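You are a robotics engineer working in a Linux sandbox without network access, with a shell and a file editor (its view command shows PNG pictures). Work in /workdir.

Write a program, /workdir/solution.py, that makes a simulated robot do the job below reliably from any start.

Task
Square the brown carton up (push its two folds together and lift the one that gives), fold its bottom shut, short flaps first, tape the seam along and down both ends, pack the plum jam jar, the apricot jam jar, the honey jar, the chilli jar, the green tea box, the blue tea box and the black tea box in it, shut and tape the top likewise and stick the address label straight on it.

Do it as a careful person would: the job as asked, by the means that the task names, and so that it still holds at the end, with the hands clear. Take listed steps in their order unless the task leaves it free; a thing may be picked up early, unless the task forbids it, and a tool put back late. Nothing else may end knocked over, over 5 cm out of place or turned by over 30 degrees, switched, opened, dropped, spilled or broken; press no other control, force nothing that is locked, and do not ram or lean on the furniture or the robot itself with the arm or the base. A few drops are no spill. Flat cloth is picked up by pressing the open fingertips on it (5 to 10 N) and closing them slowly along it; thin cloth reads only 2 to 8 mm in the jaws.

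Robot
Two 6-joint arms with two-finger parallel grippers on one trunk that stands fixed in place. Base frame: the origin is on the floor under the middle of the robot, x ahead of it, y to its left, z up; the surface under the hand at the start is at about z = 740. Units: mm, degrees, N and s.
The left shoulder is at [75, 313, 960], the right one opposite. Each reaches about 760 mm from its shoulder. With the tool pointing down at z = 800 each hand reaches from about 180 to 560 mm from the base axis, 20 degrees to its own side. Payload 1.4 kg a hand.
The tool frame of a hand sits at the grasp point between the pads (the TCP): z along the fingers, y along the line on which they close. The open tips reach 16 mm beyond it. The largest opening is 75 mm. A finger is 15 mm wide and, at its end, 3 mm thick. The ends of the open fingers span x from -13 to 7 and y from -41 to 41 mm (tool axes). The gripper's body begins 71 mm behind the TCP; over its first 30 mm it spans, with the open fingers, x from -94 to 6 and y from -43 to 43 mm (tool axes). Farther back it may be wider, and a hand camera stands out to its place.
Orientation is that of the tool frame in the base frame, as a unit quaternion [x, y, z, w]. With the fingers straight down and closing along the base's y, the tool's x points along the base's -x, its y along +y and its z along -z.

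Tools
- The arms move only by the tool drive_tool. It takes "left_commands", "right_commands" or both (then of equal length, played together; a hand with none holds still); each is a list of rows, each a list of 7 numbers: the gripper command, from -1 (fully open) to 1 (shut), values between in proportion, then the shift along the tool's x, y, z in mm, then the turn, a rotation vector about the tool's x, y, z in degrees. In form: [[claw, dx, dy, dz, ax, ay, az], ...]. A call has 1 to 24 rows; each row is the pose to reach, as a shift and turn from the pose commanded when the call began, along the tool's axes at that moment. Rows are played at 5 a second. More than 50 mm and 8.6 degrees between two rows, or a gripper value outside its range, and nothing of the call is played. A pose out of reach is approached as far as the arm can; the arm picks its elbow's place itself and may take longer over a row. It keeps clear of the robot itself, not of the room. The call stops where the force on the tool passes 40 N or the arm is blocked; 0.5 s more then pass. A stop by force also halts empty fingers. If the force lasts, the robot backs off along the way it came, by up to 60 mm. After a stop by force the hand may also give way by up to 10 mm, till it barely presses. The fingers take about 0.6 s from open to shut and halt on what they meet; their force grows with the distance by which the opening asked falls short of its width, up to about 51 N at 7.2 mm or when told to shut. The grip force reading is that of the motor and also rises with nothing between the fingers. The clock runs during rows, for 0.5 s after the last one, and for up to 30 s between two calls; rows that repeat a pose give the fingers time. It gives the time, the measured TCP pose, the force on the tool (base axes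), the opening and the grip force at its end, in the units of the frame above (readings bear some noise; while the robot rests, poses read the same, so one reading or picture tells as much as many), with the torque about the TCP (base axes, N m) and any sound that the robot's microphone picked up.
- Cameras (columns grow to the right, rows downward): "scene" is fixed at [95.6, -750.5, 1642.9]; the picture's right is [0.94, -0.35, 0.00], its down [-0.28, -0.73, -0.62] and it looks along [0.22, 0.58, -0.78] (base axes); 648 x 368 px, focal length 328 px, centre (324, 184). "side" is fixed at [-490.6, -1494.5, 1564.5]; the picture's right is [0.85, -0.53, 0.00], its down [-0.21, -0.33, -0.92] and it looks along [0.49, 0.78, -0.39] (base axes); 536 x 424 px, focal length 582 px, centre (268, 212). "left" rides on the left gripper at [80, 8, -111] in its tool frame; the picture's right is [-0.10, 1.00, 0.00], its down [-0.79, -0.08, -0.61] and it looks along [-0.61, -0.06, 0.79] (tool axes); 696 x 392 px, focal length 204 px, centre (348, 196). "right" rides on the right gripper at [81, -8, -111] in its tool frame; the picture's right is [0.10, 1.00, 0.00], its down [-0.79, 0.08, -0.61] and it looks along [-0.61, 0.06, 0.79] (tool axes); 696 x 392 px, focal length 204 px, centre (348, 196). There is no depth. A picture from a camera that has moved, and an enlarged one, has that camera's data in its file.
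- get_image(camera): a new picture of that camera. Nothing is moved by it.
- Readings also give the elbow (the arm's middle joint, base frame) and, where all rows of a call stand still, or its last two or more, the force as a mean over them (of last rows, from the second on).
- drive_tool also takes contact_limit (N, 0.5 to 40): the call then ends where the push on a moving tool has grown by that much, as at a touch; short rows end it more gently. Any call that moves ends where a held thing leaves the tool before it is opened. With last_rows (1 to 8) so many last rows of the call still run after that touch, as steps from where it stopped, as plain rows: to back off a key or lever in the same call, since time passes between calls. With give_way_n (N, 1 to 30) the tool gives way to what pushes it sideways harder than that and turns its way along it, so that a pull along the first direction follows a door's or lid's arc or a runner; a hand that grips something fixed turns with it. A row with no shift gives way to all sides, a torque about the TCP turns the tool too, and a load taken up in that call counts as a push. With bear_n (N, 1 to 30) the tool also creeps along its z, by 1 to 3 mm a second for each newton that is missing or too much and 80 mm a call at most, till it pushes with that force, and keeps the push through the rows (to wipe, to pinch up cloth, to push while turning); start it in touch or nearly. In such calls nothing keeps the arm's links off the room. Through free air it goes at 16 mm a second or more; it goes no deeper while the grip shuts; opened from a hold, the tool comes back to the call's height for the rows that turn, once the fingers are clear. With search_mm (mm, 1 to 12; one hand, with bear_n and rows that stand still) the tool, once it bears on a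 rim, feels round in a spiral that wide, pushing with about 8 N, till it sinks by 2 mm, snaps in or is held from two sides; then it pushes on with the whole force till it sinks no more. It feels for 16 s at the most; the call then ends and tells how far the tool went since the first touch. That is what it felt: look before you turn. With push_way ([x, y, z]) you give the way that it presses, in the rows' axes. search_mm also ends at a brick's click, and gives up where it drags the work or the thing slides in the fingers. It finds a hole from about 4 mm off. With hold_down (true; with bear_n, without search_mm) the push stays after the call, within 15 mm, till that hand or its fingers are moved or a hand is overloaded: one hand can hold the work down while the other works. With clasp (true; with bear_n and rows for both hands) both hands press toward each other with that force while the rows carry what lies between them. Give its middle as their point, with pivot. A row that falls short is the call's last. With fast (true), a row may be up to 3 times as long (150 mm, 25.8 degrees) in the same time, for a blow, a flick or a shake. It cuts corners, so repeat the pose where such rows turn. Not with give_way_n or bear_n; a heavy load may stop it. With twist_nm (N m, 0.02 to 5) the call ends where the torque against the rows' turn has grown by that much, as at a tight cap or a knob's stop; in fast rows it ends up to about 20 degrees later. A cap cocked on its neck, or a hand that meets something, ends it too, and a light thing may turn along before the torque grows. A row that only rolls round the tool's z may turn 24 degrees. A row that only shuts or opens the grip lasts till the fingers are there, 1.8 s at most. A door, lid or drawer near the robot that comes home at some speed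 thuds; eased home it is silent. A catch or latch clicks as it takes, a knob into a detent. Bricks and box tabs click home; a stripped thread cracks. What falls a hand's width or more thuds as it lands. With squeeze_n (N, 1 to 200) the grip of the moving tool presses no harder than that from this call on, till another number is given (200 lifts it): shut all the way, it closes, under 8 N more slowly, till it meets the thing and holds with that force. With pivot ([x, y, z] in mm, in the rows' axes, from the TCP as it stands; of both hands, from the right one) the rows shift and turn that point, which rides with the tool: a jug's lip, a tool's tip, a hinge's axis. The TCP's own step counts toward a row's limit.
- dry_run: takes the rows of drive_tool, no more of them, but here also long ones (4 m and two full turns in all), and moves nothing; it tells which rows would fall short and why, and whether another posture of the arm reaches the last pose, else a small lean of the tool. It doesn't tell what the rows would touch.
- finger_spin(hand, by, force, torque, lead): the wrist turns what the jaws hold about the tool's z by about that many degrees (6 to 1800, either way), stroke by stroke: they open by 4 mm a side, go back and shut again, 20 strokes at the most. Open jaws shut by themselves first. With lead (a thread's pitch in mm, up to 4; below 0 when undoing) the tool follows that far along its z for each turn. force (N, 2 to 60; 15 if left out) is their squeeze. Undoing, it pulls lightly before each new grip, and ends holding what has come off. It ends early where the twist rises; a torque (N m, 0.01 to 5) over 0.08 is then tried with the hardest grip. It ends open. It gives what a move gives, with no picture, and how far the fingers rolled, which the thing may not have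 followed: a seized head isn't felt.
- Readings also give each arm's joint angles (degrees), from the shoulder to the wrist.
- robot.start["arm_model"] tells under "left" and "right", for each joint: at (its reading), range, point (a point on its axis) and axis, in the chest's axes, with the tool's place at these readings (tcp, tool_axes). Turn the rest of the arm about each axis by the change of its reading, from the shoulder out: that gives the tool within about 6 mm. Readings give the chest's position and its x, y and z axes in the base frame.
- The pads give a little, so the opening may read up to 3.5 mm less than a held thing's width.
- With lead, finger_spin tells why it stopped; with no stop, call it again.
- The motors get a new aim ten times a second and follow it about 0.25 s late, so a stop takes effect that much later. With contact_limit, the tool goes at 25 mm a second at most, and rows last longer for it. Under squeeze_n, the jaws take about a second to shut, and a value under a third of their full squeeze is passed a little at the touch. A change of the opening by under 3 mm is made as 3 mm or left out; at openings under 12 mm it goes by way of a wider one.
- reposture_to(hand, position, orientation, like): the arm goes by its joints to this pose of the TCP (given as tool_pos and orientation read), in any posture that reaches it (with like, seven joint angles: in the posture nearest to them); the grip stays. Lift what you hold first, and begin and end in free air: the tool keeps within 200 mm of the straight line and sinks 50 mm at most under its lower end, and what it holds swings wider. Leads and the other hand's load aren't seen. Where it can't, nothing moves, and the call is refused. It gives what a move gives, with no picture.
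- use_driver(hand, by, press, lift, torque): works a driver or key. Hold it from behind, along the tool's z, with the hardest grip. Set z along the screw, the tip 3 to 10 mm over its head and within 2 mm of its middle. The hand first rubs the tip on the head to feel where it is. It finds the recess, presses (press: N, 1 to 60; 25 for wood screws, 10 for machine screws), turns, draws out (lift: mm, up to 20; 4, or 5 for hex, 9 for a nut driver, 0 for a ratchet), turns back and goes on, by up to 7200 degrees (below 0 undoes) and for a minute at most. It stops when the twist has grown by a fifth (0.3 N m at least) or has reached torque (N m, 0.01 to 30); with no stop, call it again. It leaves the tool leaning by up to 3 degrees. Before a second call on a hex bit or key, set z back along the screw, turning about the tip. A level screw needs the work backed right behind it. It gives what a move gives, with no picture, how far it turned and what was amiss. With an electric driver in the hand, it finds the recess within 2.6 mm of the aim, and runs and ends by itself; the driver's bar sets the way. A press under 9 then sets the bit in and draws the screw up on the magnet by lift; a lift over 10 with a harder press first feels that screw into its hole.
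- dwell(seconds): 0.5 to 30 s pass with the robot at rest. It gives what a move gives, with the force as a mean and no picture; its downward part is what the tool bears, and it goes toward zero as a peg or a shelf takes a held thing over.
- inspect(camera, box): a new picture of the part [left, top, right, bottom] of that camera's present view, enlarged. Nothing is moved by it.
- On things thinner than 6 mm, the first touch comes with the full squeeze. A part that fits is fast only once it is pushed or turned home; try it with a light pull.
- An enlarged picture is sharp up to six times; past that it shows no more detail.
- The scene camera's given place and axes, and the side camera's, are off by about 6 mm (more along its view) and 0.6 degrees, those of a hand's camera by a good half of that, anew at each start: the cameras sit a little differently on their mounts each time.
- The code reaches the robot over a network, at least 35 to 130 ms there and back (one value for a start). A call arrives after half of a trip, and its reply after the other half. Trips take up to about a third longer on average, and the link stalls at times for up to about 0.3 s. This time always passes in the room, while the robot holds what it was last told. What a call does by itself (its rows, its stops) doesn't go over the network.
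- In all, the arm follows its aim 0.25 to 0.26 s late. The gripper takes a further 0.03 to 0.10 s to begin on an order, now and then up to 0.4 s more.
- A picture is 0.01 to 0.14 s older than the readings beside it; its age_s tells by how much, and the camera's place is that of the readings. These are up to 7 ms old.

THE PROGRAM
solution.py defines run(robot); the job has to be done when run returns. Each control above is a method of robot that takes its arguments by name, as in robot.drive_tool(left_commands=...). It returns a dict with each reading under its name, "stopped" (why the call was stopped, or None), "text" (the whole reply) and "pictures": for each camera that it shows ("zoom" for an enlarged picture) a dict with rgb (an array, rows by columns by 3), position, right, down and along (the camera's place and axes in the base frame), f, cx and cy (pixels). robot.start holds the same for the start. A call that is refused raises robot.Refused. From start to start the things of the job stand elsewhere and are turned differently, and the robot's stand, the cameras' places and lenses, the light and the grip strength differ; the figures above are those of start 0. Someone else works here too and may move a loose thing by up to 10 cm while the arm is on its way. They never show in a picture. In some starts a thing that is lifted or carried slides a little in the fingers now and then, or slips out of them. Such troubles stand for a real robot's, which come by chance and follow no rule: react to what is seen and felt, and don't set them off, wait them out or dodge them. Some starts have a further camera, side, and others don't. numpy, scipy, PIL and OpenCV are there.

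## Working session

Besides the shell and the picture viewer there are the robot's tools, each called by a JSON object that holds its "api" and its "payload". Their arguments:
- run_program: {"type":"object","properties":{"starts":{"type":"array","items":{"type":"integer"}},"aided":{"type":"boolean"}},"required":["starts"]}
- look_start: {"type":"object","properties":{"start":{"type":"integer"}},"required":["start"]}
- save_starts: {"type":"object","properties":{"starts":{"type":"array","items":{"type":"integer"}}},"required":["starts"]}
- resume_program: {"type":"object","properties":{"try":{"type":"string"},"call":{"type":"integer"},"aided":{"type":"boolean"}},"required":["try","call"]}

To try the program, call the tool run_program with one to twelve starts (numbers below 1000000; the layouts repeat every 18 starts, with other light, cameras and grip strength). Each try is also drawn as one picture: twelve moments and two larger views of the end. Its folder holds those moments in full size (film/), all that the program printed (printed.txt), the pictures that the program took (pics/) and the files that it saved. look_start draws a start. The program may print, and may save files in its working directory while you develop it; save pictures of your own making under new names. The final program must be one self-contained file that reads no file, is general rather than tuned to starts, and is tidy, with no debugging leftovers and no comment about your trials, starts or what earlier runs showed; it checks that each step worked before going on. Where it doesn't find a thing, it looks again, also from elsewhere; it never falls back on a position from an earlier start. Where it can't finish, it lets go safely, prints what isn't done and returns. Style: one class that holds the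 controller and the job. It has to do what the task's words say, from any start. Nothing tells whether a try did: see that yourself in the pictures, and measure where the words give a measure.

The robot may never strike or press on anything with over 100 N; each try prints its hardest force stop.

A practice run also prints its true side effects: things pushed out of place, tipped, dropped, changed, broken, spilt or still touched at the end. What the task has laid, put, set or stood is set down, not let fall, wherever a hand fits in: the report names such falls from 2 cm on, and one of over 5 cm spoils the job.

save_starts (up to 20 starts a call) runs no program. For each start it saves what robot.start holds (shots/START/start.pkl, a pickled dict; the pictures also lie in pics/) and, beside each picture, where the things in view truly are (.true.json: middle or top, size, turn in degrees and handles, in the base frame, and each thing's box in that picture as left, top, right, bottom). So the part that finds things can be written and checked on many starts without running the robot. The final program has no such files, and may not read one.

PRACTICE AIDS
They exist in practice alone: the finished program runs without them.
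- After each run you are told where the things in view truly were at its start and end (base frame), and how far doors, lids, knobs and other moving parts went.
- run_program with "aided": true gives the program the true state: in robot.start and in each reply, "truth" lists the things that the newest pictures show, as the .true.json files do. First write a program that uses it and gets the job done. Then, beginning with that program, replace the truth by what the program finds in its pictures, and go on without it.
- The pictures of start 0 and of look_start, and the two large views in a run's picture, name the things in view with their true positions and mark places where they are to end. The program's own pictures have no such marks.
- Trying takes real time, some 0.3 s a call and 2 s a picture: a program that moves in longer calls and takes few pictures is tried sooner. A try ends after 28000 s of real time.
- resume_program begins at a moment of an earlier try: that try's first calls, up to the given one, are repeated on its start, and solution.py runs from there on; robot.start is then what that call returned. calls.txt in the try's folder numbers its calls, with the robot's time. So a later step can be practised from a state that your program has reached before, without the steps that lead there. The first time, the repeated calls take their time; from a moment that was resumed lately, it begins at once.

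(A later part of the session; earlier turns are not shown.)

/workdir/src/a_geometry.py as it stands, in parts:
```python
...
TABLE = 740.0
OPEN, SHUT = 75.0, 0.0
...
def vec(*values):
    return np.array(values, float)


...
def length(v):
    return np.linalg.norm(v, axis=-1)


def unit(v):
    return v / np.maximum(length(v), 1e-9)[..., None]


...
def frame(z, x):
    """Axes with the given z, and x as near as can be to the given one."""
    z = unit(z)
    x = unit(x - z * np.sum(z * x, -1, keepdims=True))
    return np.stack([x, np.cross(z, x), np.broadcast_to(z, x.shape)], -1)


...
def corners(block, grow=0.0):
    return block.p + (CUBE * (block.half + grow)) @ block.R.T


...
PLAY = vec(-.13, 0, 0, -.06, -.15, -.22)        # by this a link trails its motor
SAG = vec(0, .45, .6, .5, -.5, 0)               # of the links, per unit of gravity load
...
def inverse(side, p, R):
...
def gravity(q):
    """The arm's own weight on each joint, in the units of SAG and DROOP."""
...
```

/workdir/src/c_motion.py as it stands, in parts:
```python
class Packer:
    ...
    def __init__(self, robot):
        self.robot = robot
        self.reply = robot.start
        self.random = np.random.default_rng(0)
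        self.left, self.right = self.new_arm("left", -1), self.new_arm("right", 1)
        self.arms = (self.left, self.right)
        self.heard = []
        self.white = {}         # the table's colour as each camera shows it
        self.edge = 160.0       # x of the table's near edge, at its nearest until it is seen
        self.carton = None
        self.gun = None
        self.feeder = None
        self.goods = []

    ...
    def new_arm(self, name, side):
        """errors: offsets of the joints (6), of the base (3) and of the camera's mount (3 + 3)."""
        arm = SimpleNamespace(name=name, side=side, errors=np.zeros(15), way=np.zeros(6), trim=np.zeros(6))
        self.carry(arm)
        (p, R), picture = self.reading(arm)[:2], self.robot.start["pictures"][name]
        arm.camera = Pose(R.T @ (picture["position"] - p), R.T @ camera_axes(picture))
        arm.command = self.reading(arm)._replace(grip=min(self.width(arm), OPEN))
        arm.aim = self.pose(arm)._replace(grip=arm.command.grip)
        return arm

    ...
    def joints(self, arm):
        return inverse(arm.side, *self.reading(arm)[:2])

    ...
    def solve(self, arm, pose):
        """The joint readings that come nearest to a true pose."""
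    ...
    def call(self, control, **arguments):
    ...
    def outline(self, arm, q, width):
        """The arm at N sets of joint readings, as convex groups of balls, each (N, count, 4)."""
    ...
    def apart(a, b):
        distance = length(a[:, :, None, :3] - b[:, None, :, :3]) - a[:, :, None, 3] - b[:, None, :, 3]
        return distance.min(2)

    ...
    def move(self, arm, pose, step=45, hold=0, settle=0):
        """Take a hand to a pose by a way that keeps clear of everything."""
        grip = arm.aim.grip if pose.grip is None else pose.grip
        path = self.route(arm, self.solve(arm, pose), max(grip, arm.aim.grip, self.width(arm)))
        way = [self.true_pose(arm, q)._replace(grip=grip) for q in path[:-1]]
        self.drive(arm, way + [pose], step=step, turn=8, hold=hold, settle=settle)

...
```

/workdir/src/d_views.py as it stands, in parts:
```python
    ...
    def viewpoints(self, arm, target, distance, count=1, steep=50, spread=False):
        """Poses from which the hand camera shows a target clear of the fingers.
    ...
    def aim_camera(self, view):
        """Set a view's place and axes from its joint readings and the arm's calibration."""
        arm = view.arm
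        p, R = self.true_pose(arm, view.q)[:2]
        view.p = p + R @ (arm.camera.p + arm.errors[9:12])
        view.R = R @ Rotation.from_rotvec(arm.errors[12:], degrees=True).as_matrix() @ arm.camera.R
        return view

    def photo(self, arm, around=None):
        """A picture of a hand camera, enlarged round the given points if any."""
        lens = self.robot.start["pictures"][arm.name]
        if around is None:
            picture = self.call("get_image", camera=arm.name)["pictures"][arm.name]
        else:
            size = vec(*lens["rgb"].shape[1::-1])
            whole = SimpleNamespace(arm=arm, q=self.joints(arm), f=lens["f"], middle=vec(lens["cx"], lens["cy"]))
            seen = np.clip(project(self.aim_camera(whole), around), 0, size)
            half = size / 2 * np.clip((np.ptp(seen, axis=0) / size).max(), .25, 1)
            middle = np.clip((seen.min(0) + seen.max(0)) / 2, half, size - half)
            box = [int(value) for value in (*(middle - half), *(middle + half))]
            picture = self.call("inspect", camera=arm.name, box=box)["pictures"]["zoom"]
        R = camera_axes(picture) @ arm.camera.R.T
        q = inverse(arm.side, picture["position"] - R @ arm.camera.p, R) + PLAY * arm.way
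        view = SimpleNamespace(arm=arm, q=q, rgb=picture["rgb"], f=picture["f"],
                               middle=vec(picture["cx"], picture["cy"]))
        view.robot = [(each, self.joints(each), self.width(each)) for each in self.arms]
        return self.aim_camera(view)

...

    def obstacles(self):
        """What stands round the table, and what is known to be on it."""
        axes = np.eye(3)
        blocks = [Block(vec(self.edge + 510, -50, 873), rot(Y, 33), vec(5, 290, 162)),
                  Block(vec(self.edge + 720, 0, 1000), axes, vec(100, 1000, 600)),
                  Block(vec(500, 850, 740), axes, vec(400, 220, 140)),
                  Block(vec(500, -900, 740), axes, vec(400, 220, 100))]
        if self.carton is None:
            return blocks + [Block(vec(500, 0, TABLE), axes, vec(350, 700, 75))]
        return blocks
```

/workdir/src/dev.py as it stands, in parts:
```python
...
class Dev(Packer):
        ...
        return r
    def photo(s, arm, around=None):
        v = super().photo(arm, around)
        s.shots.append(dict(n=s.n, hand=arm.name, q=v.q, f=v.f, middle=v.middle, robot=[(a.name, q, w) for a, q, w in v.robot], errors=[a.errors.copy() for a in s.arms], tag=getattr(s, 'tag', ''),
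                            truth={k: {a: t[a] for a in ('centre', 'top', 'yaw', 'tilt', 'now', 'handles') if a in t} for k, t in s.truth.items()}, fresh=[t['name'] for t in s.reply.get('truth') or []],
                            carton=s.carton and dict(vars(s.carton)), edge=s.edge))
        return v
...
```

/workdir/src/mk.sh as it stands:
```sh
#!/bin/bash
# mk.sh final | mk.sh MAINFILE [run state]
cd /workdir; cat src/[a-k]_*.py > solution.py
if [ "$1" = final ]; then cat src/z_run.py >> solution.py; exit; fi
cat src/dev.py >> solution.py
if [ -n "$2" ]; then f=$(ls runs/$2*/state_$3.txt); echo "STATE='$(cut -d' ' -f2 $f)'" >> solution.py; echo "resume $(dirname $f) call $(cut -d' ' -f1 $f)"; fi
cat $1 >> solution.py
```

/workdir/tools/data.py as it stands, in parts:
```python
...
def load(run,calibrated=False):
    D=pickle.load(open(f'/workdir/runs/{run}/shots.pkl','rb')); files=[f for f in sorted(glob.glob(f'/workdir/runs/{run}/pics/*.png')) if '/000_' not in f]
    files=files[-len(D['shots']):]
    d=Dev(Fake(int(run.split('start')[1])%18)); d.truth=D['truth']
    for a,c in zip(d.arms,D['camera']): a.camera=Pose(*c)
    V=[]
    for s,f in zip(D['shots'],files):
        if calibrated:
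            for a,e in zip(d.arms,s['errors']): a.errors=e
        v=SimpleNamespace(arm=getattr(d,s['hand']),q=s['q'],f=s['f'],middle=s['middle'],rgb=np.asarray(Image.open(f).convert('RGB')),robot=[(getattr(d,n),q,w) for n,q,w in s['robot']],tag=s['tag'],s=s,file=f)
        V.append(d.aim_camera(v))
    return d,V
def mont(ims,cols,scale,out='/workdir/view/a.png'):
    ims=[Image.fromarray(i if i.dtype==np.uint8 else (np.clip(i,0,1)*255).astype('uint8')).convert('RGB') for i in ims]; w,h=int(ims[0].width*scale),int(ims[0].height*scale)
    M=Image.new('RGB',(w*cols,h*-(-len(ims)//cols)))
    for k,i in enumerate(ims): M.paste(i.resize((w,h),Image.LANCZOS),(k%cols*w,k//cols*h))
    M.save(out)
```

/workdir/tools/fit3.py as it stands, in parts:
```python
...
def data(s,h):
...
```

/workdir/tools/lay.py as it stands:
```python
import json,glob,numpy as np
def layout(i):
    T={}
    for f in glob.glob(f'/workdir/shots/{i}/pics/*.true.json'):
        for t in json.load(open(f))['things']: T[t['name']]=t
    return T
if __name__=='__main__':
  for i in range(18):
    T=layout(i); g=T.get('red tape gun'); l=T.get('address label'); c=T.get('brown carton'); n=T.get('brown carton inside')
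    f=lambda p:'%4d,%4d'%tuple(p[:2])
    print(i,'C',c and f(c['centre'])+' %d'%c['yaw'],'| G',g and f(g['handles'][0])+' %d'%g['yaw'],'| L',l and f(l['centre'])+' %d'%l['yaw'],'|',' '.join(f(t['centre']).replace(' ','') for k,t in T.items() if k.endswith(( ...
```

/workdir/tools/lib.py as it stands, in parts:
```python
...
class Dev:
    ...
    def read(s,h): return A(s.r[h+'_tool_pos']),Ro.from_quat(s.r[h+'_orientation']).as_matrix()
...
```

```bash
cd /workdir; cat tools/fit3.py tools/ba5.py; sed -n 1,60p tools/ba.py; cat /tmp/m.py
```

```text
from fit0 import *
from kin import ik
G0=np.array([137,132,3,5,47,120,-290,13.5,7.6,3,5.])
def segs(g):
    L,S,il,is_,hw,ul,ur,zr,zl,il2,is2=g; z=lambda u:zr if u<-50 else zr+(u+50)/170*(zl-zr)
    E=[]
    for s in(1,-1):
        for a,b in(((ul-is_,hw+3),(ul-is_,S)),((ul-is_,S),(-50+is2,S)),((-50+is2,S),(-50+is2,hw+6)),((-50-il2,hw+6),(-50-il2,L)),((-50-il2,L),(ur+il,L)),((ur+il,L),(ur+il,hw+6)),((ur,hw),(ur,0)),((ul,0),(ul,hw-3))):
            a,b=[(p[0],s*p[1],z(p[0])) for p in(a,b)]; E.append((a,b) if s>0 else (b,a))
    return np.array(E)
def grav(q):
    q=np.radians(q); t=q[1]+q[2]+q[3]
    a=264*np.sin(q[1]); b=-60*np.cos(q[1]+q[2])+245*np.sin(q[1]+q[2]); c=np.sin(t)*(74+60*np.sin(q[4]))
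    return np.array([0,(a*3+b*1.8+c*1.2)/1000,(b*1.8+c*1.2)/1000,c*1.2/200,np.cos(t)*np.cos(q[4]),0])
bad=np.zeros((392,696),np.float32)
def masks(closed):
    b=bad.copy(); cv2.fillPoly(b,[np.array([[235,392],[235,250],[285,245],[335,155],[365,155],[415,245],[480,250],[480,392]] if closed else [[170,392],[170,270],[270,150],[315,150],[315,260],[385,260],[385,150],[425,150],[520,270],[520,392]])],1); return b
def cam(o,x):
    dq=x[:6]+x[12:18]*grav(o['q'])+x[18:24]*np.sign(o['qc']-o['q0'])
    p0,R0=o['fk']; p,R,_=fk(o['h'],o['q']+dq)
    c=dict(o['cam']); Rm=Ro.from_rotvec(x[9:12],degrees=True).as_matrix()
    c['position']=p+R@(R0.T@(c['position']-p0)+x[6:9])
    for k in('right','down','along'): c[k]=R@Rm@R0.T@c[k]
    return c
def data(s,h):
    V=[]
    for run in('008','007'):
        out,O,u,v,_,_=pickle.load(open(f'runs/{run}_start{s}/cal.pkl','rb')); O[0]=np.round(O[0])
        for o in out:
            if o['h']==h:
                im=o['cam']['rgb'].astype(np.float32); o['F']=cv2.GaussianBlur(im[...,0]-im[...,2],(0,0),.7); o['bad']=masks(run=='008'); o['run']=run
                o['fk']=fk(h,o['q'])[:2]; V.append(o)
    return V,O,np.array([u,v,[0,0,1]])
def assoc(o,c,E,r):
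    N=np.maximum(1,(np.linalg.norm(E[:,1]-E[:,0],axis=1)/12).astype(int))
    k=np.repeat(np.arange(len(E)),N); t=np.concatenate([(np.arange(n)+.5)/n for n in N])[:,None]
    P=E[k,0]*(1-t)+E[k,1]*t; U=project(c,P); D=E[k,1]-E[k,0]; D/=np.linalg.norm(D,axis=1)[:,None]
    T=project(c,P+D)-U; n=np.c_[T[:,1],-T[:,0]]; n/=np.linalg.norm(n,axis=1)[:,None]
    n*=np.sign(((project(c,P+np.cross([0,0,1],D))-U)*n).sum(1))[:,None]*SG
    d,ok=search(o['F'],U,n,r,o['bad'],12)
    if r>4: ok&=(k%8!=2)&(k%8!=3)
    return k[ok],t[ok],(U+d[:,None]*n)[ok],n[ok]
SG=1
if __name__=='__main__':
  for s in(13,15):
    for h in('left','right'):
        V,O,B=data(s,h); V=[o for o in V if o['run']=='008']; x=np.zeros(35)
        SD=np.r_[[3]*6,[4]*3,[.6]*3,[2]*6,[1]*6,[2]*11]
        W=lambda x:O+segs(G0+x[24:])@B
        if s==13 and h=='left':
            E=W(x); D=E[1,1]-E[1,0]; SG=np.sign(np.cross([0,0,1],D)@B[1])
        for r,idx in[(25,range(6)),(18,range(6)),(10,range(12)),(6,range(12)),(4,[*range(12),*range(24,35)]),(2.5,[*range(12),*range(24,35)]),(2.5,[*range(18),*range(24,35)]),(2.5,range(35))]:
            idx=list(idx); Aa=[assoc(o,cam(o,x),W(x),r) for o in V]
            def f(y):
                z=x.copy();z[idx]=y;E=W(z)
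                return np.concatenate([((project(cam(o,z),E[k,0]*(1-t)+E[k,1]*t)-tg)*n).sum(1) for o,(k,t,tg,n) in zip(V,Aa)]+[y/SD[idx]])
            o=least_squares(f,x[idx],loss='cauchy',f_scale=r/5,max_nfev=12); x[idx]=o.x
            if r<3: print(s,h,len(o.fun),round(np.sqrt(np.mean(np.minimum(o.fun**2,2))),2),x[:24][[i for i in idx if i<24]])
        print('    geom',G0+x[24:])
from fit3 import *
def fk2(side,q,t):
    s=1 if side=='right' else -1; q=np.radians(q); rv=lambda *a:Ro.from_rotvec(a).as_matrix()
    R=rv(0,0,s*q[0]); sh=np.array([60,-300.*s,960])+t[0]+R@([20,0,0]+t[1])
    R2=R@rv(0,q[1],0); el=sh+R2@([0,0,264]+t[2]); R3=R2@rv(0,q[2],0); wr=el+R3@([-60,0,245]+t[3])
    R4=R3@rv(0,q[3],0); W=wr+R4@([0,0,73.9]+t[4]); R5=R4@rv(s*(q[4]-np.pi/2),0,0); R6=R5@rv(0,0,s*q[5])
    return W+R5@t[5]+R6@[43.9,0,166.3],R6
for s in(13,15):
  D=pickle.load(open(f'view/true{s}.pkl','rb'))
  for h in('left','right'):
    for fr in([0],):
        SD=np.r_[.5,.7,.7,3,1.5,3,[3]*3,[.4]*3,[10]*3*len(fr)]
        def f(y,full=False):
            t=np.zeros((6,3)); t[fr]=y[12:].reshape(-1,3); out=[]
            for hh,q,sg,(p0,R0),c,tr in D:
                if hh!=h: continue
                p,R=fk2(h,q+y[:6]+grav(q)*[0,.45,.6,.5,-.5,0]+sg*[-.13,0,0,-.06,-.15,-.22],t)
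                P=p+R@(R0.T@(c['position']-p0)+y[6:9]); Q=np.array([R@Ro.from_rotvec(y[9:12],degrees=True).as_matrix()@R0.T@c[k] for k in('right','down','along')]); T=np.array([tr[k] for k in('right','down','along')])
                dr=Ro.from_matrix(T.T@Q).as_rotvec(); out.append(np.r_[tr['position']-P+np.cross(dr,Q[2]*150),np.degrees(dr)*3])
            return np.array(out) if full else np.r_[np.ravel(out),y/SD]
        o=least_squares(f,np.zeros(len(SD)),loss='soft_l1'); print(s,h[0],fr,round(o.cost),o.x.round(2).tolist())
from fit3 import *
from scipy.sparse import lil_matrix
import itertools
s=int(sys.argv[1]); V=data(s,'left')[0]+data(s,'right')[0]; _,O,B=data(s,'left')
X0={(13,'left'):[0.16,0.18,-0.03,-2.53,-1.22,-1.19],(13,'right'):[.48,1.29,-.5,-2.68,1.14,-1.16],(15,'left'):[-1.09,1.02,-1.2,3.61,-.8,-4.26],(15,'right'):[-.18,.42,-.13,-.89,-.95,3.95]}
sift=cv2.SIFT_create(2500,contrastThreshold=.02)
for o in V:
    o['c']=cam(o,np.r_[X0[s,o['h']],4,1,-4,np.zeros(15)])
    g=cv2.resize(cv2.cvtColor(o['cam']['rgb'],cv2.COLOR_RGB2GRAY),None,fx=1.5,fy=1.5,interpolation=cv2.INTER_CUBIC)
    m=cv2.resize((cv2.dilate(o['bad'],np.ones((9,9)))==0).astype('uint8'),g.shape[::-1])
    kp,de=sift.detectAndCompute(g,m); o['u']=(np.array([k.pt for k in kp])+.25)/1.5; o['de']=de
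    c=o['c']; r=c['along']+np.outer((o['u'][:,0]-c['cx'])/c['f'],c['right'])+np.outer((o['u'][:,1]-c['cy'])/c['f'],c['down']); o['ray']=r/np.linalg.norm(r,axis=1)[:,None]
par={}
def find(a):
    while par.setdefault(a,a)!=a: a=par[a]
    return a
bf=cv2.BFMatcher()
for i,j in itertools.combinations(range(len(V)),2):
    a,b=V[i],V[j]
    if a['c']['along']@b['c']['along']<.6: continue
    M=[(m.queryIdx,m.trainIdx) for m,n in bf.knnMatch(a['de'],b['de'],k=2) if m.distance<.62*n.distance]
    t=b['c']['position']-a['c']['position']
    for p,q in M:
        n=np.cross(t,a['ray'][p]); n/=np.linalg.norm(n)
        if abs(n@b['ray'][q])<.02: par[find((i,p))]=find((j,q))
T={}
for a in list(par): T.setdefault(find(a),[]).append(a)
pts=[];obs=[]
for t in T.values():
    if len(t)<4 or len({i for i,_ in t})<len(t): continue
    Am=sum(np.eye(3)-np.outer(V[i]['ray'][p],V[i]['ray'][p]) for i,p in t); bm=sum((np.eye(3)-np.outer(V[i]['ray'][p],V[i]['ray'][p]))@V[i]['c']['position'] for i,p in t)
    if np.linalg.eigvalsh(Am)[0]<.01: continue
    P=np.linalg.solve(Am,bm)
    if max(np.linalg.norm(project(V[i]['c'],P)-V[i]['u'][p]) for i,p in t)>8: continue
    obs+=[(i,len(pts),*V[i]['u'][p]) for i,p in t]; pts.append(P)
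obs=np.array(obs);ci,pi=obs[:,:2].T.astype(int);pts=np.array(pts);n=len(V);print(len(pts),len(obs),np.bincount(ci))
C0=np.array([o['c']['position'] for o in V]);R0=np.array([[o['c'][k] for k in('right','down','along')] for o in V]); hand=np.array([o['h']=='right' for o in V]).astype(int)
def res(x):
    K=x[:8].reshape(2,4)[hand[ci]]; c=x[8:8+6*n].reshape(n,6);P=x[8+6*n:].reshape(-1,3)
    R=R0@Ro.from_rotvec(c[:,3:]/300).as_matrix().transpose(0,2,1)
    d=np.einsum('nij,nj->ni',R[ci],P[pi]-C0[ci]-c[ci,:3]); w=d[:,:2]/d[:,2:]
    u=w*(204.2+K[:,:1])*(1+K[:,1:2]/200*(w**2).sum(1,keepdims=True))+[348,196]+K[:,2:]
    return np.r_[(u-obs[:,2:]).ravel(),c.ravel()/30]
x=np.r_[np.zeros(8+6*n),pts.ravel()]
from scipy.sparse import coo_matrix,diags; from scipy.sparse.linalg import spsolve
N=len(obs); rows=np.arange(2*N); cr=np.repeat(ci,2); pr=np.repeat(pi,2)
for it in range(25):
    r=res(x); I=[np.arange(2*N,2*N+6*n)];J=[8+np.arange(6*n)];Dv=[np.full(6*n,1/30)]
    for base,cnt,own,m in((0,4,hand[cr],2),(8,6,cr,n),(8+6*n,3,pr,len(pts))):
        for k in range(cnt):
            y=x.copy(); y[base+k:base+cnt*m:cnt]+=.01; I.append(rows);J.append(base+cnt*own+k);Dv.append((res(y)-r)[:2*N]/.01)
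    Jm=coo_matrix((np.concatenate(Dv),(np.concatenate(I),np.concatenate(J)))).tocsr()
    w=1/(1+(r/max(.4,3*.7**it))**2); w[2*N:]=1
    x-=spsolve((Jm.T@diags(w)@Jm+diags(np.full(len(x),1e-7))).tocsc(),Jm.T@(w*r))
print('med',np.median(abs(r[:2*N])),'K',x[:8])
c=x[8:8+6*n].reshape(n,6); R=R0@Ro.from_rotvec(c[:,3:]/300).as_matrix().transpose(0,2,1)
for o in V:
    for k in('F','de','bad','u','ray'): o.pop(k)
pickle.dump((V,C0+c[:,:3],R,np.bincount(ci)),open(f'view/ba{s}.pkl','wb'))
def main(d):
    L,R=d.arms
    for a in (R,L): d.move(a,d.rest_pose(a)._replace(grip=SHUT),hold=2)
    d.tag='rest'; d.photo(L); d.photo(R)
    t=d.truth['brown carton inside']; v=level(t['yaw']+90.); u=np.cross(Z,v); O=vec(*t['top'])+44.6*v; C=O-85*u; C[2]=750
    d.edge=O[0]-200
    for a in (R,L):
        d.tag='cal'; d.photos(a,C,290,12,spread=True,steep=48); d.show('cal',[a])
        d.tag='survey'
        if a is R: d.photos(a,vec(d.edge+220,-430,760),360,3,steep=55)
        else: d.photos(a,vec(d.edge+230,330,760),380,5,steep=50)
        d.rest(a)
    d.show('end')
```

```bash
cd /workdir; cat tools/fit0.py | head -50; sed -n 1,190p tools/lib.py | grep -n "def tip" -A6; grep -n "^DOWN" tools/lib.py; python3 tools/lay.py; ls runs/063_start18; python3 - <<E
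import sys; sys.path.insert(0,'tools')
from lay import *
for k,t in layout(0).items(): print(k,{a:b for a,b in t.items() if a not in('name','box')})
E
```

```text
import sys,pickle,glob; sys.path.insert(0,'tools')
import numpy as np,cv2
from scipy.spatial.transform import Rotation as Ro
from scipy.optimize import least_squares
from scipy.ndimage import map_coordinates
from rect import project
from kin import fk
from PIL import Image
np.set_printoptions(precision=2,suppress=True,linewidth=200)
CUBE=np.array([[i,j,k] for i in(0,1) for j in(0,1) for k in(0,1)],float)
def box(lo,hi): return np.array(lo)+CUBE*(np.array(hi,float)-lo)
def flat(g=(137,132,3,5)):
    S=[]
    def panel(u0,z0,u1,z1,hw,fl,ins):
        for a,b,v0,v1 in((0,0,-hw,hw),(ins,ins,-fl,fl)):
            B=box((u0+a,v0,-1.75),(u1-b,v1,1.75)); B[:,2]+=z0+(B[:,0]-u0)/(u1-u0)*(z1-z0); S.append(B)
    panel(-120,1.75,120,1.75,50.5,g[0],g[2]); panel(-290,7.7,-120,1.75,47,g[1],g[3])
    panel(-50,11.7,120,5.8,47,g[1],g[3]); panel(-290,11.7,-50,11.7,50.5,g[0],g[2])
    return np.array(S)
def outline(c,S,step=4):
    U=project(c,S); hulls=[];out=[]
    for k,u in enumerate(U):
        i=cv2.convexHull(u.astype(np.float32),returnPoints=False)[:,0]; j=np.roll(i,-1)
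        d=u[j]-u[i]; L=np.linalg.norm(d,axis=1); n=np.c_[d[:,1],-d[:,0]]/(L[:,None]+1e-9)
        hulls.append((n,(n*u[i]).sum(1)))
        for a,b,l,m in zip(i,j,L,n):
            N=int(min(l,1500)/step)
            if l>6: out+= [(k,a,b,t,*m) for t in (np.arange(N)+.5)/N]
    o=np.array(out); k,a,b=o[:,:3].T.astype(int); t=o[:,3:4]; n=o[:,4:]
    P=S[k,a]*(1-t)+S[k,b]*t; u=project(c,P); ok=np.ones(len(u),bool)
    for hn,hd in hulls: ok&=((u+.3*n)@hn.T-hd).max(1)>0
    return k[ok],a[ok],b[ok],t[ok],n[ok],u[ok]
def search(F,u,n,r,bad,thr):
    s=np.arange(-r-3,r+3.01,.5); Q=u[:,None]+s[None,:,None]*n[:,None]-.5
    f=map_coordinates(F,[Q[...,1],Q[...,0]],order=1,cval=np.nan); b=map_coordinates(bad,[Q[...,1],Q[...,0]],order=0,cval=1)
    g=np.nan_to_num(f[:,:-4]-f[:,4:]); g[(b[:,:-4]+b[:,4:])>0]=0; sm=s[2:-2]
    i=np.clip((g*np.exp(-.5*(sm/r)**2)).argmax(1),1,g.shape[1]-2); I=np.arange(len(g))
    g0,g1,g2=g[I,i-1],g[I,i],g[I,i+1]
    d=sm[i]+.5*np.clip(.5*(g0-g2)/np.minimum(g0-2*g1+g2,-1e-6),-1,1)
    return d,(g1>thr)&(b[:,len(s)//2]==0)
def moved(c,x):
    R=Ro.from_rotvec(x[3:],degrees=True).as_matrix(); d=dict(c); d['position']=c['position']+x[:3]
    for k in('right','down','along'): d[k]=R@c[k]
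    return d
def fitcam(c,S):
    im=c['rgb'].astype(np.float32); F=cv2.GaussianBlur(im[...,0]-im[...,2],(0,0),.7)
    bad=np.zeros(F.shape,np.float32); cv2.fillPoly(bad,[np.array([[235,392],[235,250],[285,245],[335,155],[365,155],[415,245],[480,250],[480,392]])],1)
    x=np.zeros(6)
    for r in(25,20,14,9,6,4,3,2):
        k,a,b,t,n,u=outline(moved(c,x),S); d,ok=search(F,u,n,r,bad,12 )
140:def tip(p,R,g=1,F=(0,0,0)):
141-    K=A([[x,y,16] for x in(-6,7) for y in(-3,3)])@R.T
142-    return (p-16*R[:,2]+Z*(16*R[2,2]-K[:,2].min()),R,g,F)
143-def seg(a,b,n=None):
144-    a,b=A(a),A(b); n=n or int(np.linalg.norm(b-a)/7)+2
145-    return a+(b-a)*np.linspace(0,1,n)[:,None]
146-def hand_points(h,w):
11:DOWN=frame(-Z,-X)
0 C  340, -42 -74 | G None | L  339,-590 -91 | 339,149 302,310 528,221 422,285 441,155 619,256 574,5
1 C None | G None | L  413,-355 -90 | 213,329 521,484 236,524 415,521 472,347 248,419 352,324
2 C  463, 120 -90 | G None | L  513,-405 -90 | 420,466 299,348 637,310 461,327 546,477 309,432 541,305
3 C  433,  60 -69 | G  399,-276 -10 | L  502,-470 -82 | 577,293 367,268 648,29 445,300 702,288 409,435 600,420
4 C  352,  57 -67 | G None | L  575,-469 -109 | 350,286 279,425 551,308 605,229 582,391 441,355 454,469
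5 C  422, 103 -85 | G None | L  466,-423 -110 | 363,280 374,532 360,376 446,463 550,292 444,362 555,452
6 C  402, -50 -75 | G None | L  400,-599 -92 | 447,350 338,151 434,145 620,211 277,284 560,71 411,245
7 C  406,  73 -84 | G None | L  443,-494 -55 | 402,344 382,265 503,375 545,247 468,256 669,217 648,313
8 C  460,   5 -79 | G None | L  558,-545 -124 | 401,357 406,225 493,258 735,208 531,401 565,302 633,183
9 C  394,  58 -81 | G None | L  540,-483 -63 | 442,315 352,262 725,286 485,451 629,154 588,372 351,364
10 C None | G None | L  561,-427 -99 | 373,320 401,516 674,235 374,409 749,303 610,432 471,311
11 C  363,  70 -90 | G None | L  413,-455 -90 | 265,231 247,410 244,335 457,430 403,331 482,348 575,246
12 C  376,  16 -85 | G None | L  369,-512 -110 | 199,187 191,31 370,303 470,205 375,422 248,299 298,209
13 C  463, 120 -90 | G None | L  513,-405 -90 | 370,307 459,485 683,284 640,175 649,94 625,387 533,327
14 C None | G None | L  563,-405 -90 | 390,351 368,451 540,272 695,157 752,257 489,421 679,366
15 C  463,  70 -90 | G None | L  513,-455 -90 | 343,237 340,377 478,342 429,412 541,331 631,294 644,83
16 C  364, 111 -71 | G None | L  421,-445 -94 | 413,388 387,463 369,288 287,365 517,362 582,191 451,553
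17 C  487,  93 -103 | G None | L  444,-462 -93 | 324,286 441,319 424,409 590,366 292,94 547,285 677,331
calls.txt
film
film.png
pics
printed.txt
shots.pkl
solution.py
brown carton {'centre': [340.0, -42.0, 742.0], 'size': [240.0, 101.0, 4.0], 'yaw': -74.0, 'tilt': 0, 'foot_top_z': [740.0, 743.0]}
plum jam jar {'centre': [339.0, 149.0, 771.0], 'size': [46.0, 46.0, 62.0], 'yaw': -44.0, 'tilt': 0, 'foot_top_z': [740.0, 802.0]}
brown carton inside {'top': [297.0, -54.0, 828.0], 'size': [228.0, 158.0], 'yaw': -74.0}
apricot jam jar {'centre': [302.0, 310.0, 771.0], 'size': [46.0, 46.0, 62.0], 'yaw': 149.0, 'tilt': 0, 'foot_top_z': [740.0, 802.0]}
honey jar {'centre': [528.0, 221.0, 771.0], 'size': [46.0, 46.0, 62.0], 'yaw': 53.0, 'tilt': 0, 'foot_top_z': [740.0, 802.0]}
chilli jar {'centre': [422.0, 285.0, 771.0], 'size': [46.0, 46.0, 62.0], 'yaw': -81.0, 'tilt': 0, 'foot_top_z': [740.0, 802.0]}
green tea box {'centre': [441.0, 155.0, 774.0], 'size': [52.0, 40.0, 68.0], 'yaw': -108.0, 'tilt': 0, 'foot_top_z': [740.0, 808.0]}
blue tea box {'centre': [619.0, 256.0, 774.0], 'size': [52.0, 40.0, 68.0], 'yaw': 93.0, 'tilt': 0, 'foot_top_z': [740.0, 808.0]}
black tea box {'centre': [574.0, 5.0, 774.0], 'size': [52.0, 40.0, 68.0], 'yaw': -152.0, 'tilt': 0, 'foot_top_z': [740.0, 808.0]}
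address label {'centre': [339.0, -590.0, 815.0], 'size': [76.0, 114.0, 0.0], 'yaw': -91.0, 'tilt': 0, 'foot_top_z': [814.0, 816.0]}
brown carton left bottom flap {'centre': [244.0, -33.0, 749.0], 'handles': [[218.0, -69.0, 750.0]], 'moves': 'turns', 'axis': [0.27, -0.96, 0.03], 'pivot': [285.0, -21.0, 749.0], 'now': 0.0, 'shut_open': [90.0, 0.0]}
brown carton front bottom flap {'centre': [249.0, -68.0, 742.0], 'handles': [[205.0, -40.0, 742.0]], 'moves': 'turns', 'axis': [-0.27, 0.96, 0.0], 'pivot': [291.0, -56.0, 742.0], 'now': 0.0, 'shut_open': [90.0, 0.0]}
brown carton left wall {'centre': [330.0, -8.0, 749.0], 'moves': 'turns', 'axis': [-0.96, -0.27, 0.0], 'pivot': [353.0, -90.0, 750.0], 'now': 2.0, 'shut_open': [90.0, 0.0]}
brown carton left top flap {'centre': [417.0, 16.0, 749.0], 'handles': [[450.0, 25.0, 749.0]], 'moves': 'turns', 'axis': [-0.27, 0.96, -0.03], 'pivot': [375.0, 4.0, 749.0], 'now': 0.0, 'shut_open': [90.0, 0.0]}
brown carton front top flap {'centre': [430.0, -17.0, 742.0], 'handles': [[463.0, -7.0, 742.0]], 'moves': 'turns', 'axis': [0.27, -0.96, 0.0], 'pivot': [388.0, -29.0, 742.0], 'now': 0.0, 'shut_open': [90.0, 0.0]}
brown carton back bottom flap {'centre': [296.0, -231.0, 752.0], 'handles': [[273.0, -278.0, 752.0]], 'moves': 'turns', 'axis': [0.27, -0.96, 0.0], 'pivot': [337.0, -220.0, 752.0], 'now': 0.0, 'shut_open': [90.0, 0.0]}
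```

View /workdir/view/a.png

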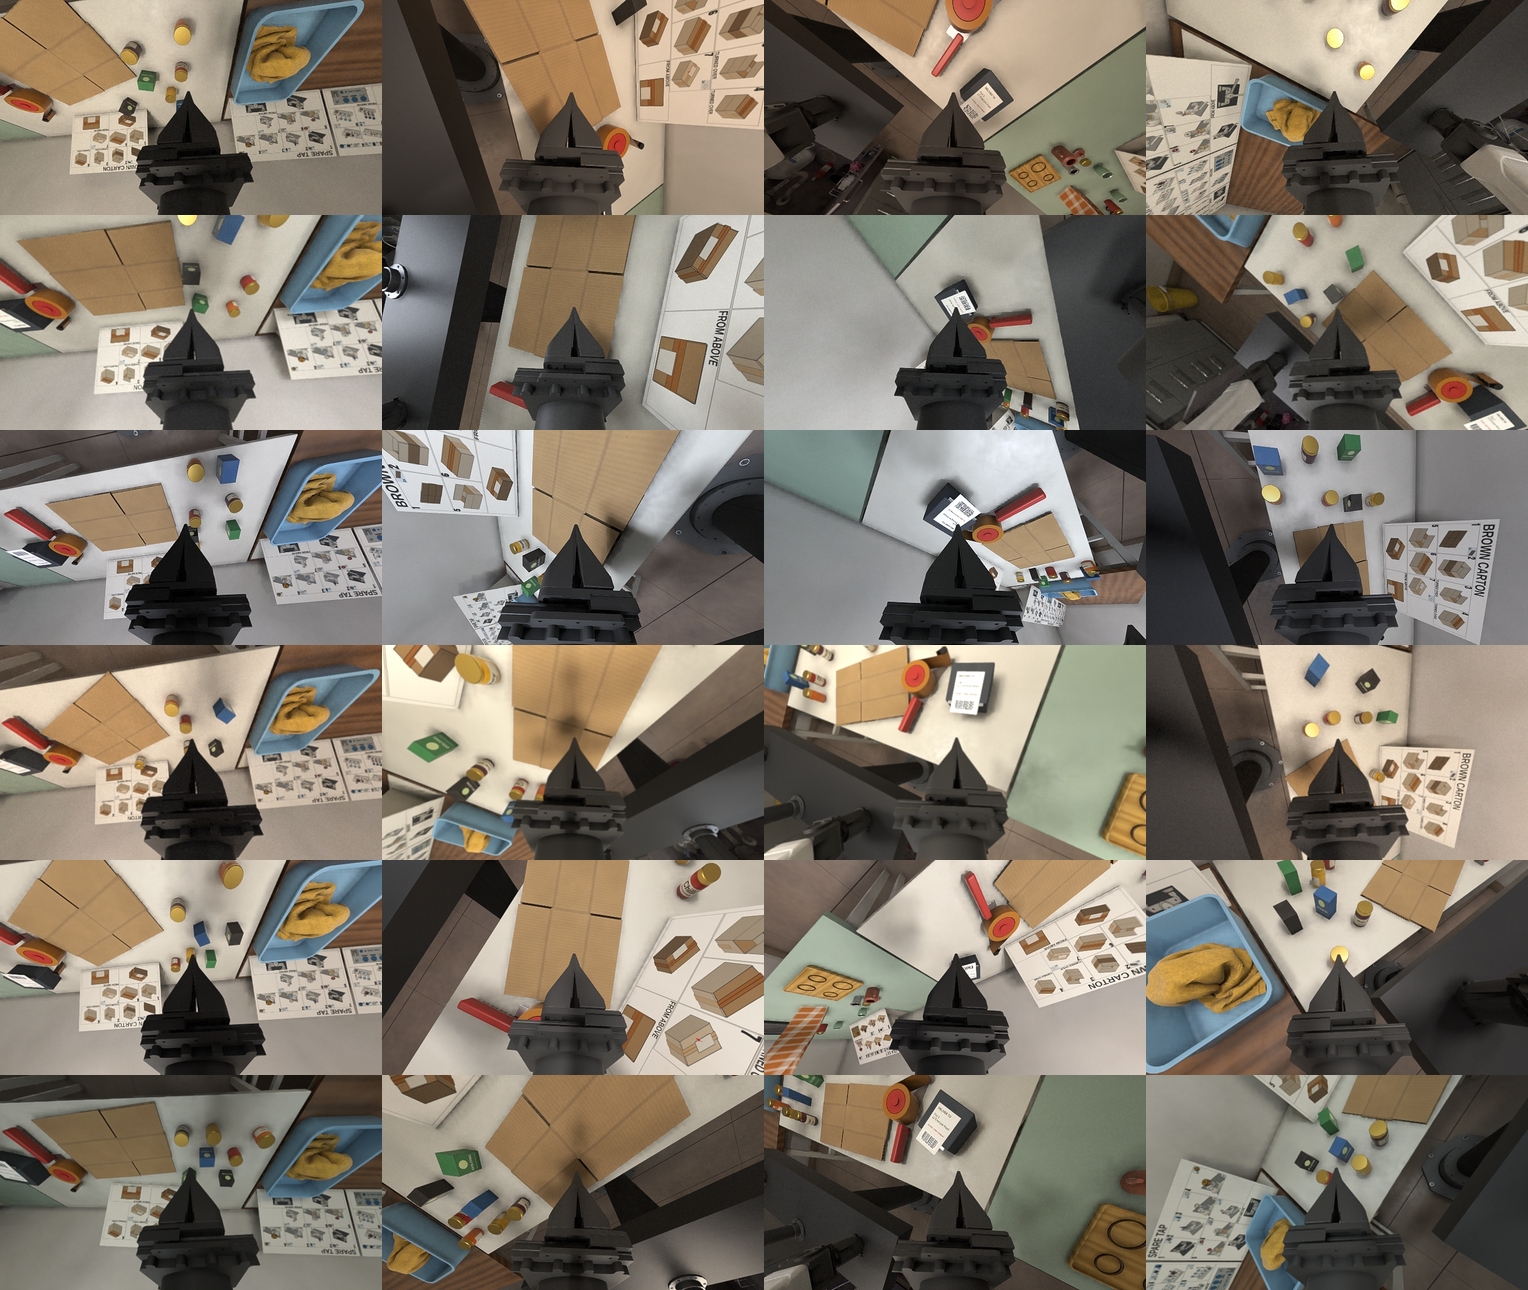

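```bash
cd /workdir; cat > src/b_image.py <<'E'
# ---------------------------------------------------------------- pictures

def camera_axes(picture):
    return frame(vec(*picture["along"]), vec(*picture["right"]))


def project(view, points):
    local = (points - view.p) @ view.R
    return view.middle + view.f * local[..., :2] / np.maximum(local[..., 2:], 5)


def sample(image, pixels, outside=0.0):
    """An image's values at an array of (column, row) places."""
    flat = np.clip(pixels.reshape(-1, 2) - .5, -9, 9999).astype(np.float32)
    grid = np.resize(flat, (len(flat) // 1000 + 1, 1000, 2)) if len(flat) else np.zeros((1, 1, 2), np.float32)
    values = cv2.remap(image, grid, None, cv2.INTER_LINEAR, borderValue=(outside,) * 3)
    return values.reshape(-1, *image.shape[2:])[:len(flat)].reshape(pixels.shape[:-1] + image.shape[2:])


def cover(view, parts, grow=0):
    """The pixels behind convex parts, each given by its corners."""
    mask = np.zeros(view.rgb.shape[:2], np.uint8)
    for part in parts:
        if ((part - view.p) @ view.R[:, 2]).max() > 5:
            cv2.fillConvexPoly(mask, cv2.convexHull(project(view, part).astype(np.int32)), 1)
    return cv2.dilate(mask, np.ones((2 * grow + 1,) * 2, np.uint8)).astype(np.float32)


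# How much a pixel looks like each thing, from its colour as a share of the table's.
LOOKS = {
    "board": lambda r, g, b: (r - b) / .35,
    "gold": lambda r, g, b: (np.minimum(r, 1.3 * g) - b) / .35,
    "red": lambda r, g, b: (r - 2 * g + b) / .35,
    "green": lambda r, g, b: (g - np.maximum(r, b)) / .10,
    "blue": lambda r, g, b: (b - r) / .18,
    "black": lambda r, g, b: (.62 - np.maximum(np.maximum(r, g), b)) / .35,
    "white": lambda r, g, b: (np.minimum(r, b) - .2) / .6,
}


def look(view, name):
    return LOOKS[name](*np.moveaxis(view.colour, -1, 0))


def silhouette(view, parts, spacing=5):
    """Points on the outline of convex parts, as weights of their corners, and outward normals in the picture."""
    pixels = project(view, np.vstack(parts))
    weights, normals, hulls, first = [], [], [], 0
    for part in parts:
        a = first + cv2.convexHull(pixels[first:first + len(part)].astype(np.float32), returnPoints=False)[:, 0]
        b, first = np.roll(a, -1), first + len(part)
        side = pixels[b] - pixels[a]
        outward = unit(side[:, ::-1] * (1, -1))
        hulls.append((outward, (outward * pixels[a]).sum(1)))
        ends = np.r_[0, np.cumsum(np.minimum(length(side), 500))]
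        along = np.arange(spacing / 2, ends[-1], spacing)
        k = np.searchsorted(ends, along) - 1
        t = (along - ends[k]) / np.diff(ends)[k]
        mix = np.zeros((len(k), len(pixels)))
        mix[np.arange(len(k)), a[k]], mix[np.arange(len(k)), b[k]] = 1 - t, t
        weights.append(mix)
        normals.append(outward[k])
    weights, normals = np.vstack(weights), np.vstack(normals)
    points = weights @ np.vstack(parts)
    beside = project(view, points) + 2 * normals
    free = (points - view.p) @ view.R[:, 2] > 40
    for outward, offset in hulls:
        free &= (beside @ outward.T - offset).max(1) > 0
    return weights[free], normals[free]


def edges(view, image, hidden, parts, reach):
    """Where the picture shows the outline: weights, normals and pixels, and how many points were in view."""
    weights, normals = silhouette(view, parts)
    steps = np.arange(-reach - 2, reach + 2.1, .5)
    lines = project(view, weights @ np.vstack(parts))[:, None] + normals[:, None] * steps[:, None]
    values, blind = sample(image, lines), sample(hidden, lines, 1.0) > 0
    drop = (values[:, :-6] - values[:, 6:]) * ~(blind[:, :-6] | blind[:, 6:])
    steps, each = steps[3:-3], np.arange(len(drop))
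    best = np.clip((drop * np.exp(-.5 * (steps / reach) ** 2)).argmax(1), 1, len(steps) - 2)
    before, peak, after = (drop[each, best + k] for k in (-1, 0, 1))
    offset = steps[best] + .25 * np.clip((after - before) / np.maximum(2 * peak - before - after, 1e-6), -2, 2)
    seen = ~blind[:, len(steps) // 2:len(steps) // 2 + 7].any(1)
    found = seen & (peak > .12) & (peak >= np.maximum(before, after))
    pixels = lines[:, len(steps) // 2 + 3] + normals * offset[:, None]
    return weights[found], normals[found], pixels[found], seen.sum()


def fit(views, name, shape, guess, spread, others=(), reaches=(12, 7, 4, 3)):
    """Bring the outline of shape(x), a list of convex parts, onto the edges in the pictures.

    Gives x, its standard errors, and for each view the outline points that match and that are in view.
    """
    layers = [(view, look(view, name), np.maximum(view.hidden, cover(view, others, 2))) for view in views]
    x, spread = vec(*guess), vec(*spread)

    def misses(trial):
        points = np.vstack(shape(trial))
        return np.concatenate([((project(view, weights @ points) - pixels) * normals).sum(1)
                               for view, (weights, normals, pixels, _) in zip(views, found)])

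    for reach in reaches:
        found = [edges(*layer, shape(x), reach) for layer in layers]
        miss = misses(x)
        slopes = np.stack([misses(x + step) - miss for step in np.diag(spread / 1000)], 1) * 1000
        change = np.zeros(len(x))
        for scale in reach / vec(1, 2, 3, 4, 4, 4):
            trust = 1 / (1 + ((miss + slopes @ change) / scale) ** 2) / scale ** 2 / 4
            information = slopes.T * trust @ slopes + np.eye(len(x))
            change = -np.linalg.solve(information, slopes.T @ (trust * miss) + (x - guess) / spread)
        x = x + change * spread
    close = np.split(abs(misses(x)) < 2, np.cumsum([len(each[0]) for each in found])[:-1])
    matched, seen = vec(*map(np.sum, close)), vec(*[each[3] for each in found])
    return SimpleNamespace(x=x, errors=spread * np.sqrt(np.diag(np.linalg.inv(information))), matched=matched,
                           seen=seen, support=matched.sum() / (seen.sum() + 5))


def scan(views, name, shape, guess, span, yaws, others=(), step=8, count=1):
    """The best places (x, y, yaw, score) for shape(x) within a span round a guess, all at least 40 mm apart."""
    shifts = vec(*product(*(np.arange(-side, side + 1, step) for side in span), (0,)))
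    scores = np.zeros((len(yaws), len(shifts)))
    for view in views:
        hidden = np.maximum(view.hidden, cover(view, others, 2))
        image = cv2.GaussianBlur(np.clip(look(view, name), 0, 1), (0, 0), 1.5)
        for row, yaw in zip(scores, yaws):
            parts = shape(vec(*guess[:2], yaw, *guess[3:]))
            weights, normals = silhouette(view, parts, 2)
            few = np.linspace(0, len(weights), min(len(weights), 32), endpoint=False).astype(int)
            points, across = weights[few] @ np.vstack(parts), normals[few] @ view.R[:, :2].T * step * .8
            inner, outer = (project(view, shifts[:, None] + points + sign * across) for sign in (-1, 1))
            seen = (sample(hidden, inner, 1.0) + sample(hidden, outer, 1.0)) == 0
            row += ((sample(image, inner) - sample(image, outer)) * seen).sum(1) / 32 / len(views)
    best, places = scores.max(0), []
    for _ in range(count):
        k = best.argmax()
        places.append(vec(*(guess[:2] + shifts[k, :2]), yaws[scores[:, k].argmax()], best[k]))
        best[length(shifts - shifts[k]) < 40] = -1
    return places


E
python3 - <<'E'
import re
s=open('/workdir/src/d_views.py').read()
a=s.index('    def photo(self, arm, around=None)'); b=s.index('    def obstacles')
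s=s[:a]+'''    def photo(self, arm):
        """A picture of a hand camera, with its place, its colours and what the robot hides in it."""
        picture = self.call("get_image", camera=arm.name)["pictures"][arm.name]
        R = camera_axes(picture) @ arm.camera.R.T
        q = inverse(arm.side, picture["position"] - R @ arm.camera.p, R) + PLAY * arm.way
        view = SimpleNamespace(arm=arm, q=q, rgb=picture["rgb"], f=picture["f"],
                               middle=vec(picture["cx"], picture["cy"]))
        view.robot = [(each, self.joints(each), self.width(each)) for each in self.arms]
        return self.develop(self.aim_camera(view))

    def develop(self, view):
        parts = []
        for arm, q, width in view.robot:
            own = arm is view.arm
            groups = self.outline(arm, (view.q if own else q + SAG * gravity(q))[None], width)
            for balls in groups[:4] + groups[5:] if own else groups:
                reach = balls[0, :, None, 3:] + (1 if own else 10)
                parts.append((balls[0, :, None, :3] + reach * np.vstack([view.R.T, -view.R.T])).reshape(-1, 3))
        view.hidden = cover(view, parts, 5)
        rgb = cv2.GaussianBlur(view.rgb.astype(np.float32), (0, 0), .7)
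        table = project(view, vec(*product(range(330, 600, 10), range(-580, 480, 10), (TABLE,))))
        colours = sample(rgb, table[sample(view.hidden, table, 1.0) == 0])
        colours = colours[colours.max(1) < 250]
        if len(colours) > 300:
            colours = colours[colours[:, 2] >= np.percentile(colours[:, 2], 70)]
            view.arm.casts.append(np.median(colours / (colours[:, 2:] + 1), axis=0))
        colour = rgb / np.median(view.arm.casts or [np.ones(3)], axis=0)
        view.colour = (colour / (np.percentile(colour[..., 2], 92) + 1)).astype(np.float32)
        return view

    def photos(self, arm, target, distance, count=1, **options):
        views = []
        for pose in self.viewpoints(arm, target, distance, count, **options):
            self.move(arm, pose._replace(grip=SHUT), hold=2)
            views.append(self.photo(arm))
        return views

'''+s[b:]
open('/workdir/src/d_views.py','w').write(s)
s=open('/workdir/src/c_motion.py').read()
s=s.replace("        self.white = {}         # the table's colour as each camera shows it\n","")
s=s.replace("""        arm = SimpleNamespace(name=name, side=side, errors=np.zeros(15), way=np.zeros(6), trim=np.zeros(6))
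""","""        arm = SimpleNamespace(name=name, side=side, errors=np.zeros(15), way=np.zeros(6), trim=np.zeros(6), casts=[])
""")
open('/workdir/src/c_motion.py','w').write(s)
s=open('/workdir/src/dev.py').read()
s=s.replace("def photo(s, arm, around=None)","def photo(s, arm)").replace("super().photo(arm, around)","super().photo(arm)")
open('/workdir/src/dev.py','w').write(s)
s=open('/workdir/tools/data.py').read()
s=s.replace("V.append(d.aim_camera(v))","V.append(d.develop(d.aim_camera(v)))")
open('/workdir/tools/data.py','w').write(s)
E
src/mk.sh /tmp/m.py; cat > /tmp/t.py <<'E'
import sys; sys.path.insert(0,'/workdir/tools')
from data import *
ims=[]
for i in (18,19,20,23):
    d,V=load(f'063_start{i}')
    print(i,[np.round(np.median(a.casts,0),2).tolist() for a in d.arms],[np.round(np.std(a.casts,0),3).tolist() for a in d.arms])
    for k in(0,15,30):
        v=V[k]; im=np.clip(v.colour*.85,0,1).copy(); e=cv2.morphologyEx(v.hidden,cv2.MORPH_GRADIENT,np.ones((2,2)))>0; im[e]=(0,1,1); ims.append(im)
mont(ims,3,.75)
E
python3 /tmp/t.py
```

```text
18 [[1.2100000381469727, 1.1299999952316284, 0.9900000095367432], [1.2999999523162842, 1.159999966621399, 0.9900000095367432]] [[0.008999999612569809, 0.004999999888241291, 0.0010000000474974513], [0.003000000026077032, 0.0020000000949949026, 0.0]]
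19 [[1.1299999952316284, 1.090000033378601, 0.9900000095367432], [1.059999942779541, 1.0499999523162842, 0.9900000095367432]] [[0.003000000026077032, 0.0020000000949949026, 0.0], [0.004000000189989805, 0.003000000026077032, 0.0]]
20 [[0.9900000095367432, 0.9900000095367432, 0.9900000095367432], [0.9700000286102295, 0.9800000190734863, 0.9900000095367432]] [[0.2280000001192093, 0.12399999797344208, 0.0020000000949949026], [0.17499999701976776, 0.09799999743700027, 0.0010000000474974513]]
23 [[1.059999942779541, 1.0700000524520874, 0.9900000095367432], [1.149999976158142, 1.100000023841858, 0.9900000095367432]] [[0.2280000001192093, 0.12200000137090683, 0.0020000000949949026], [0.00800000037997961, 0.006000000052154064, 0.0010000000474974513]]
```

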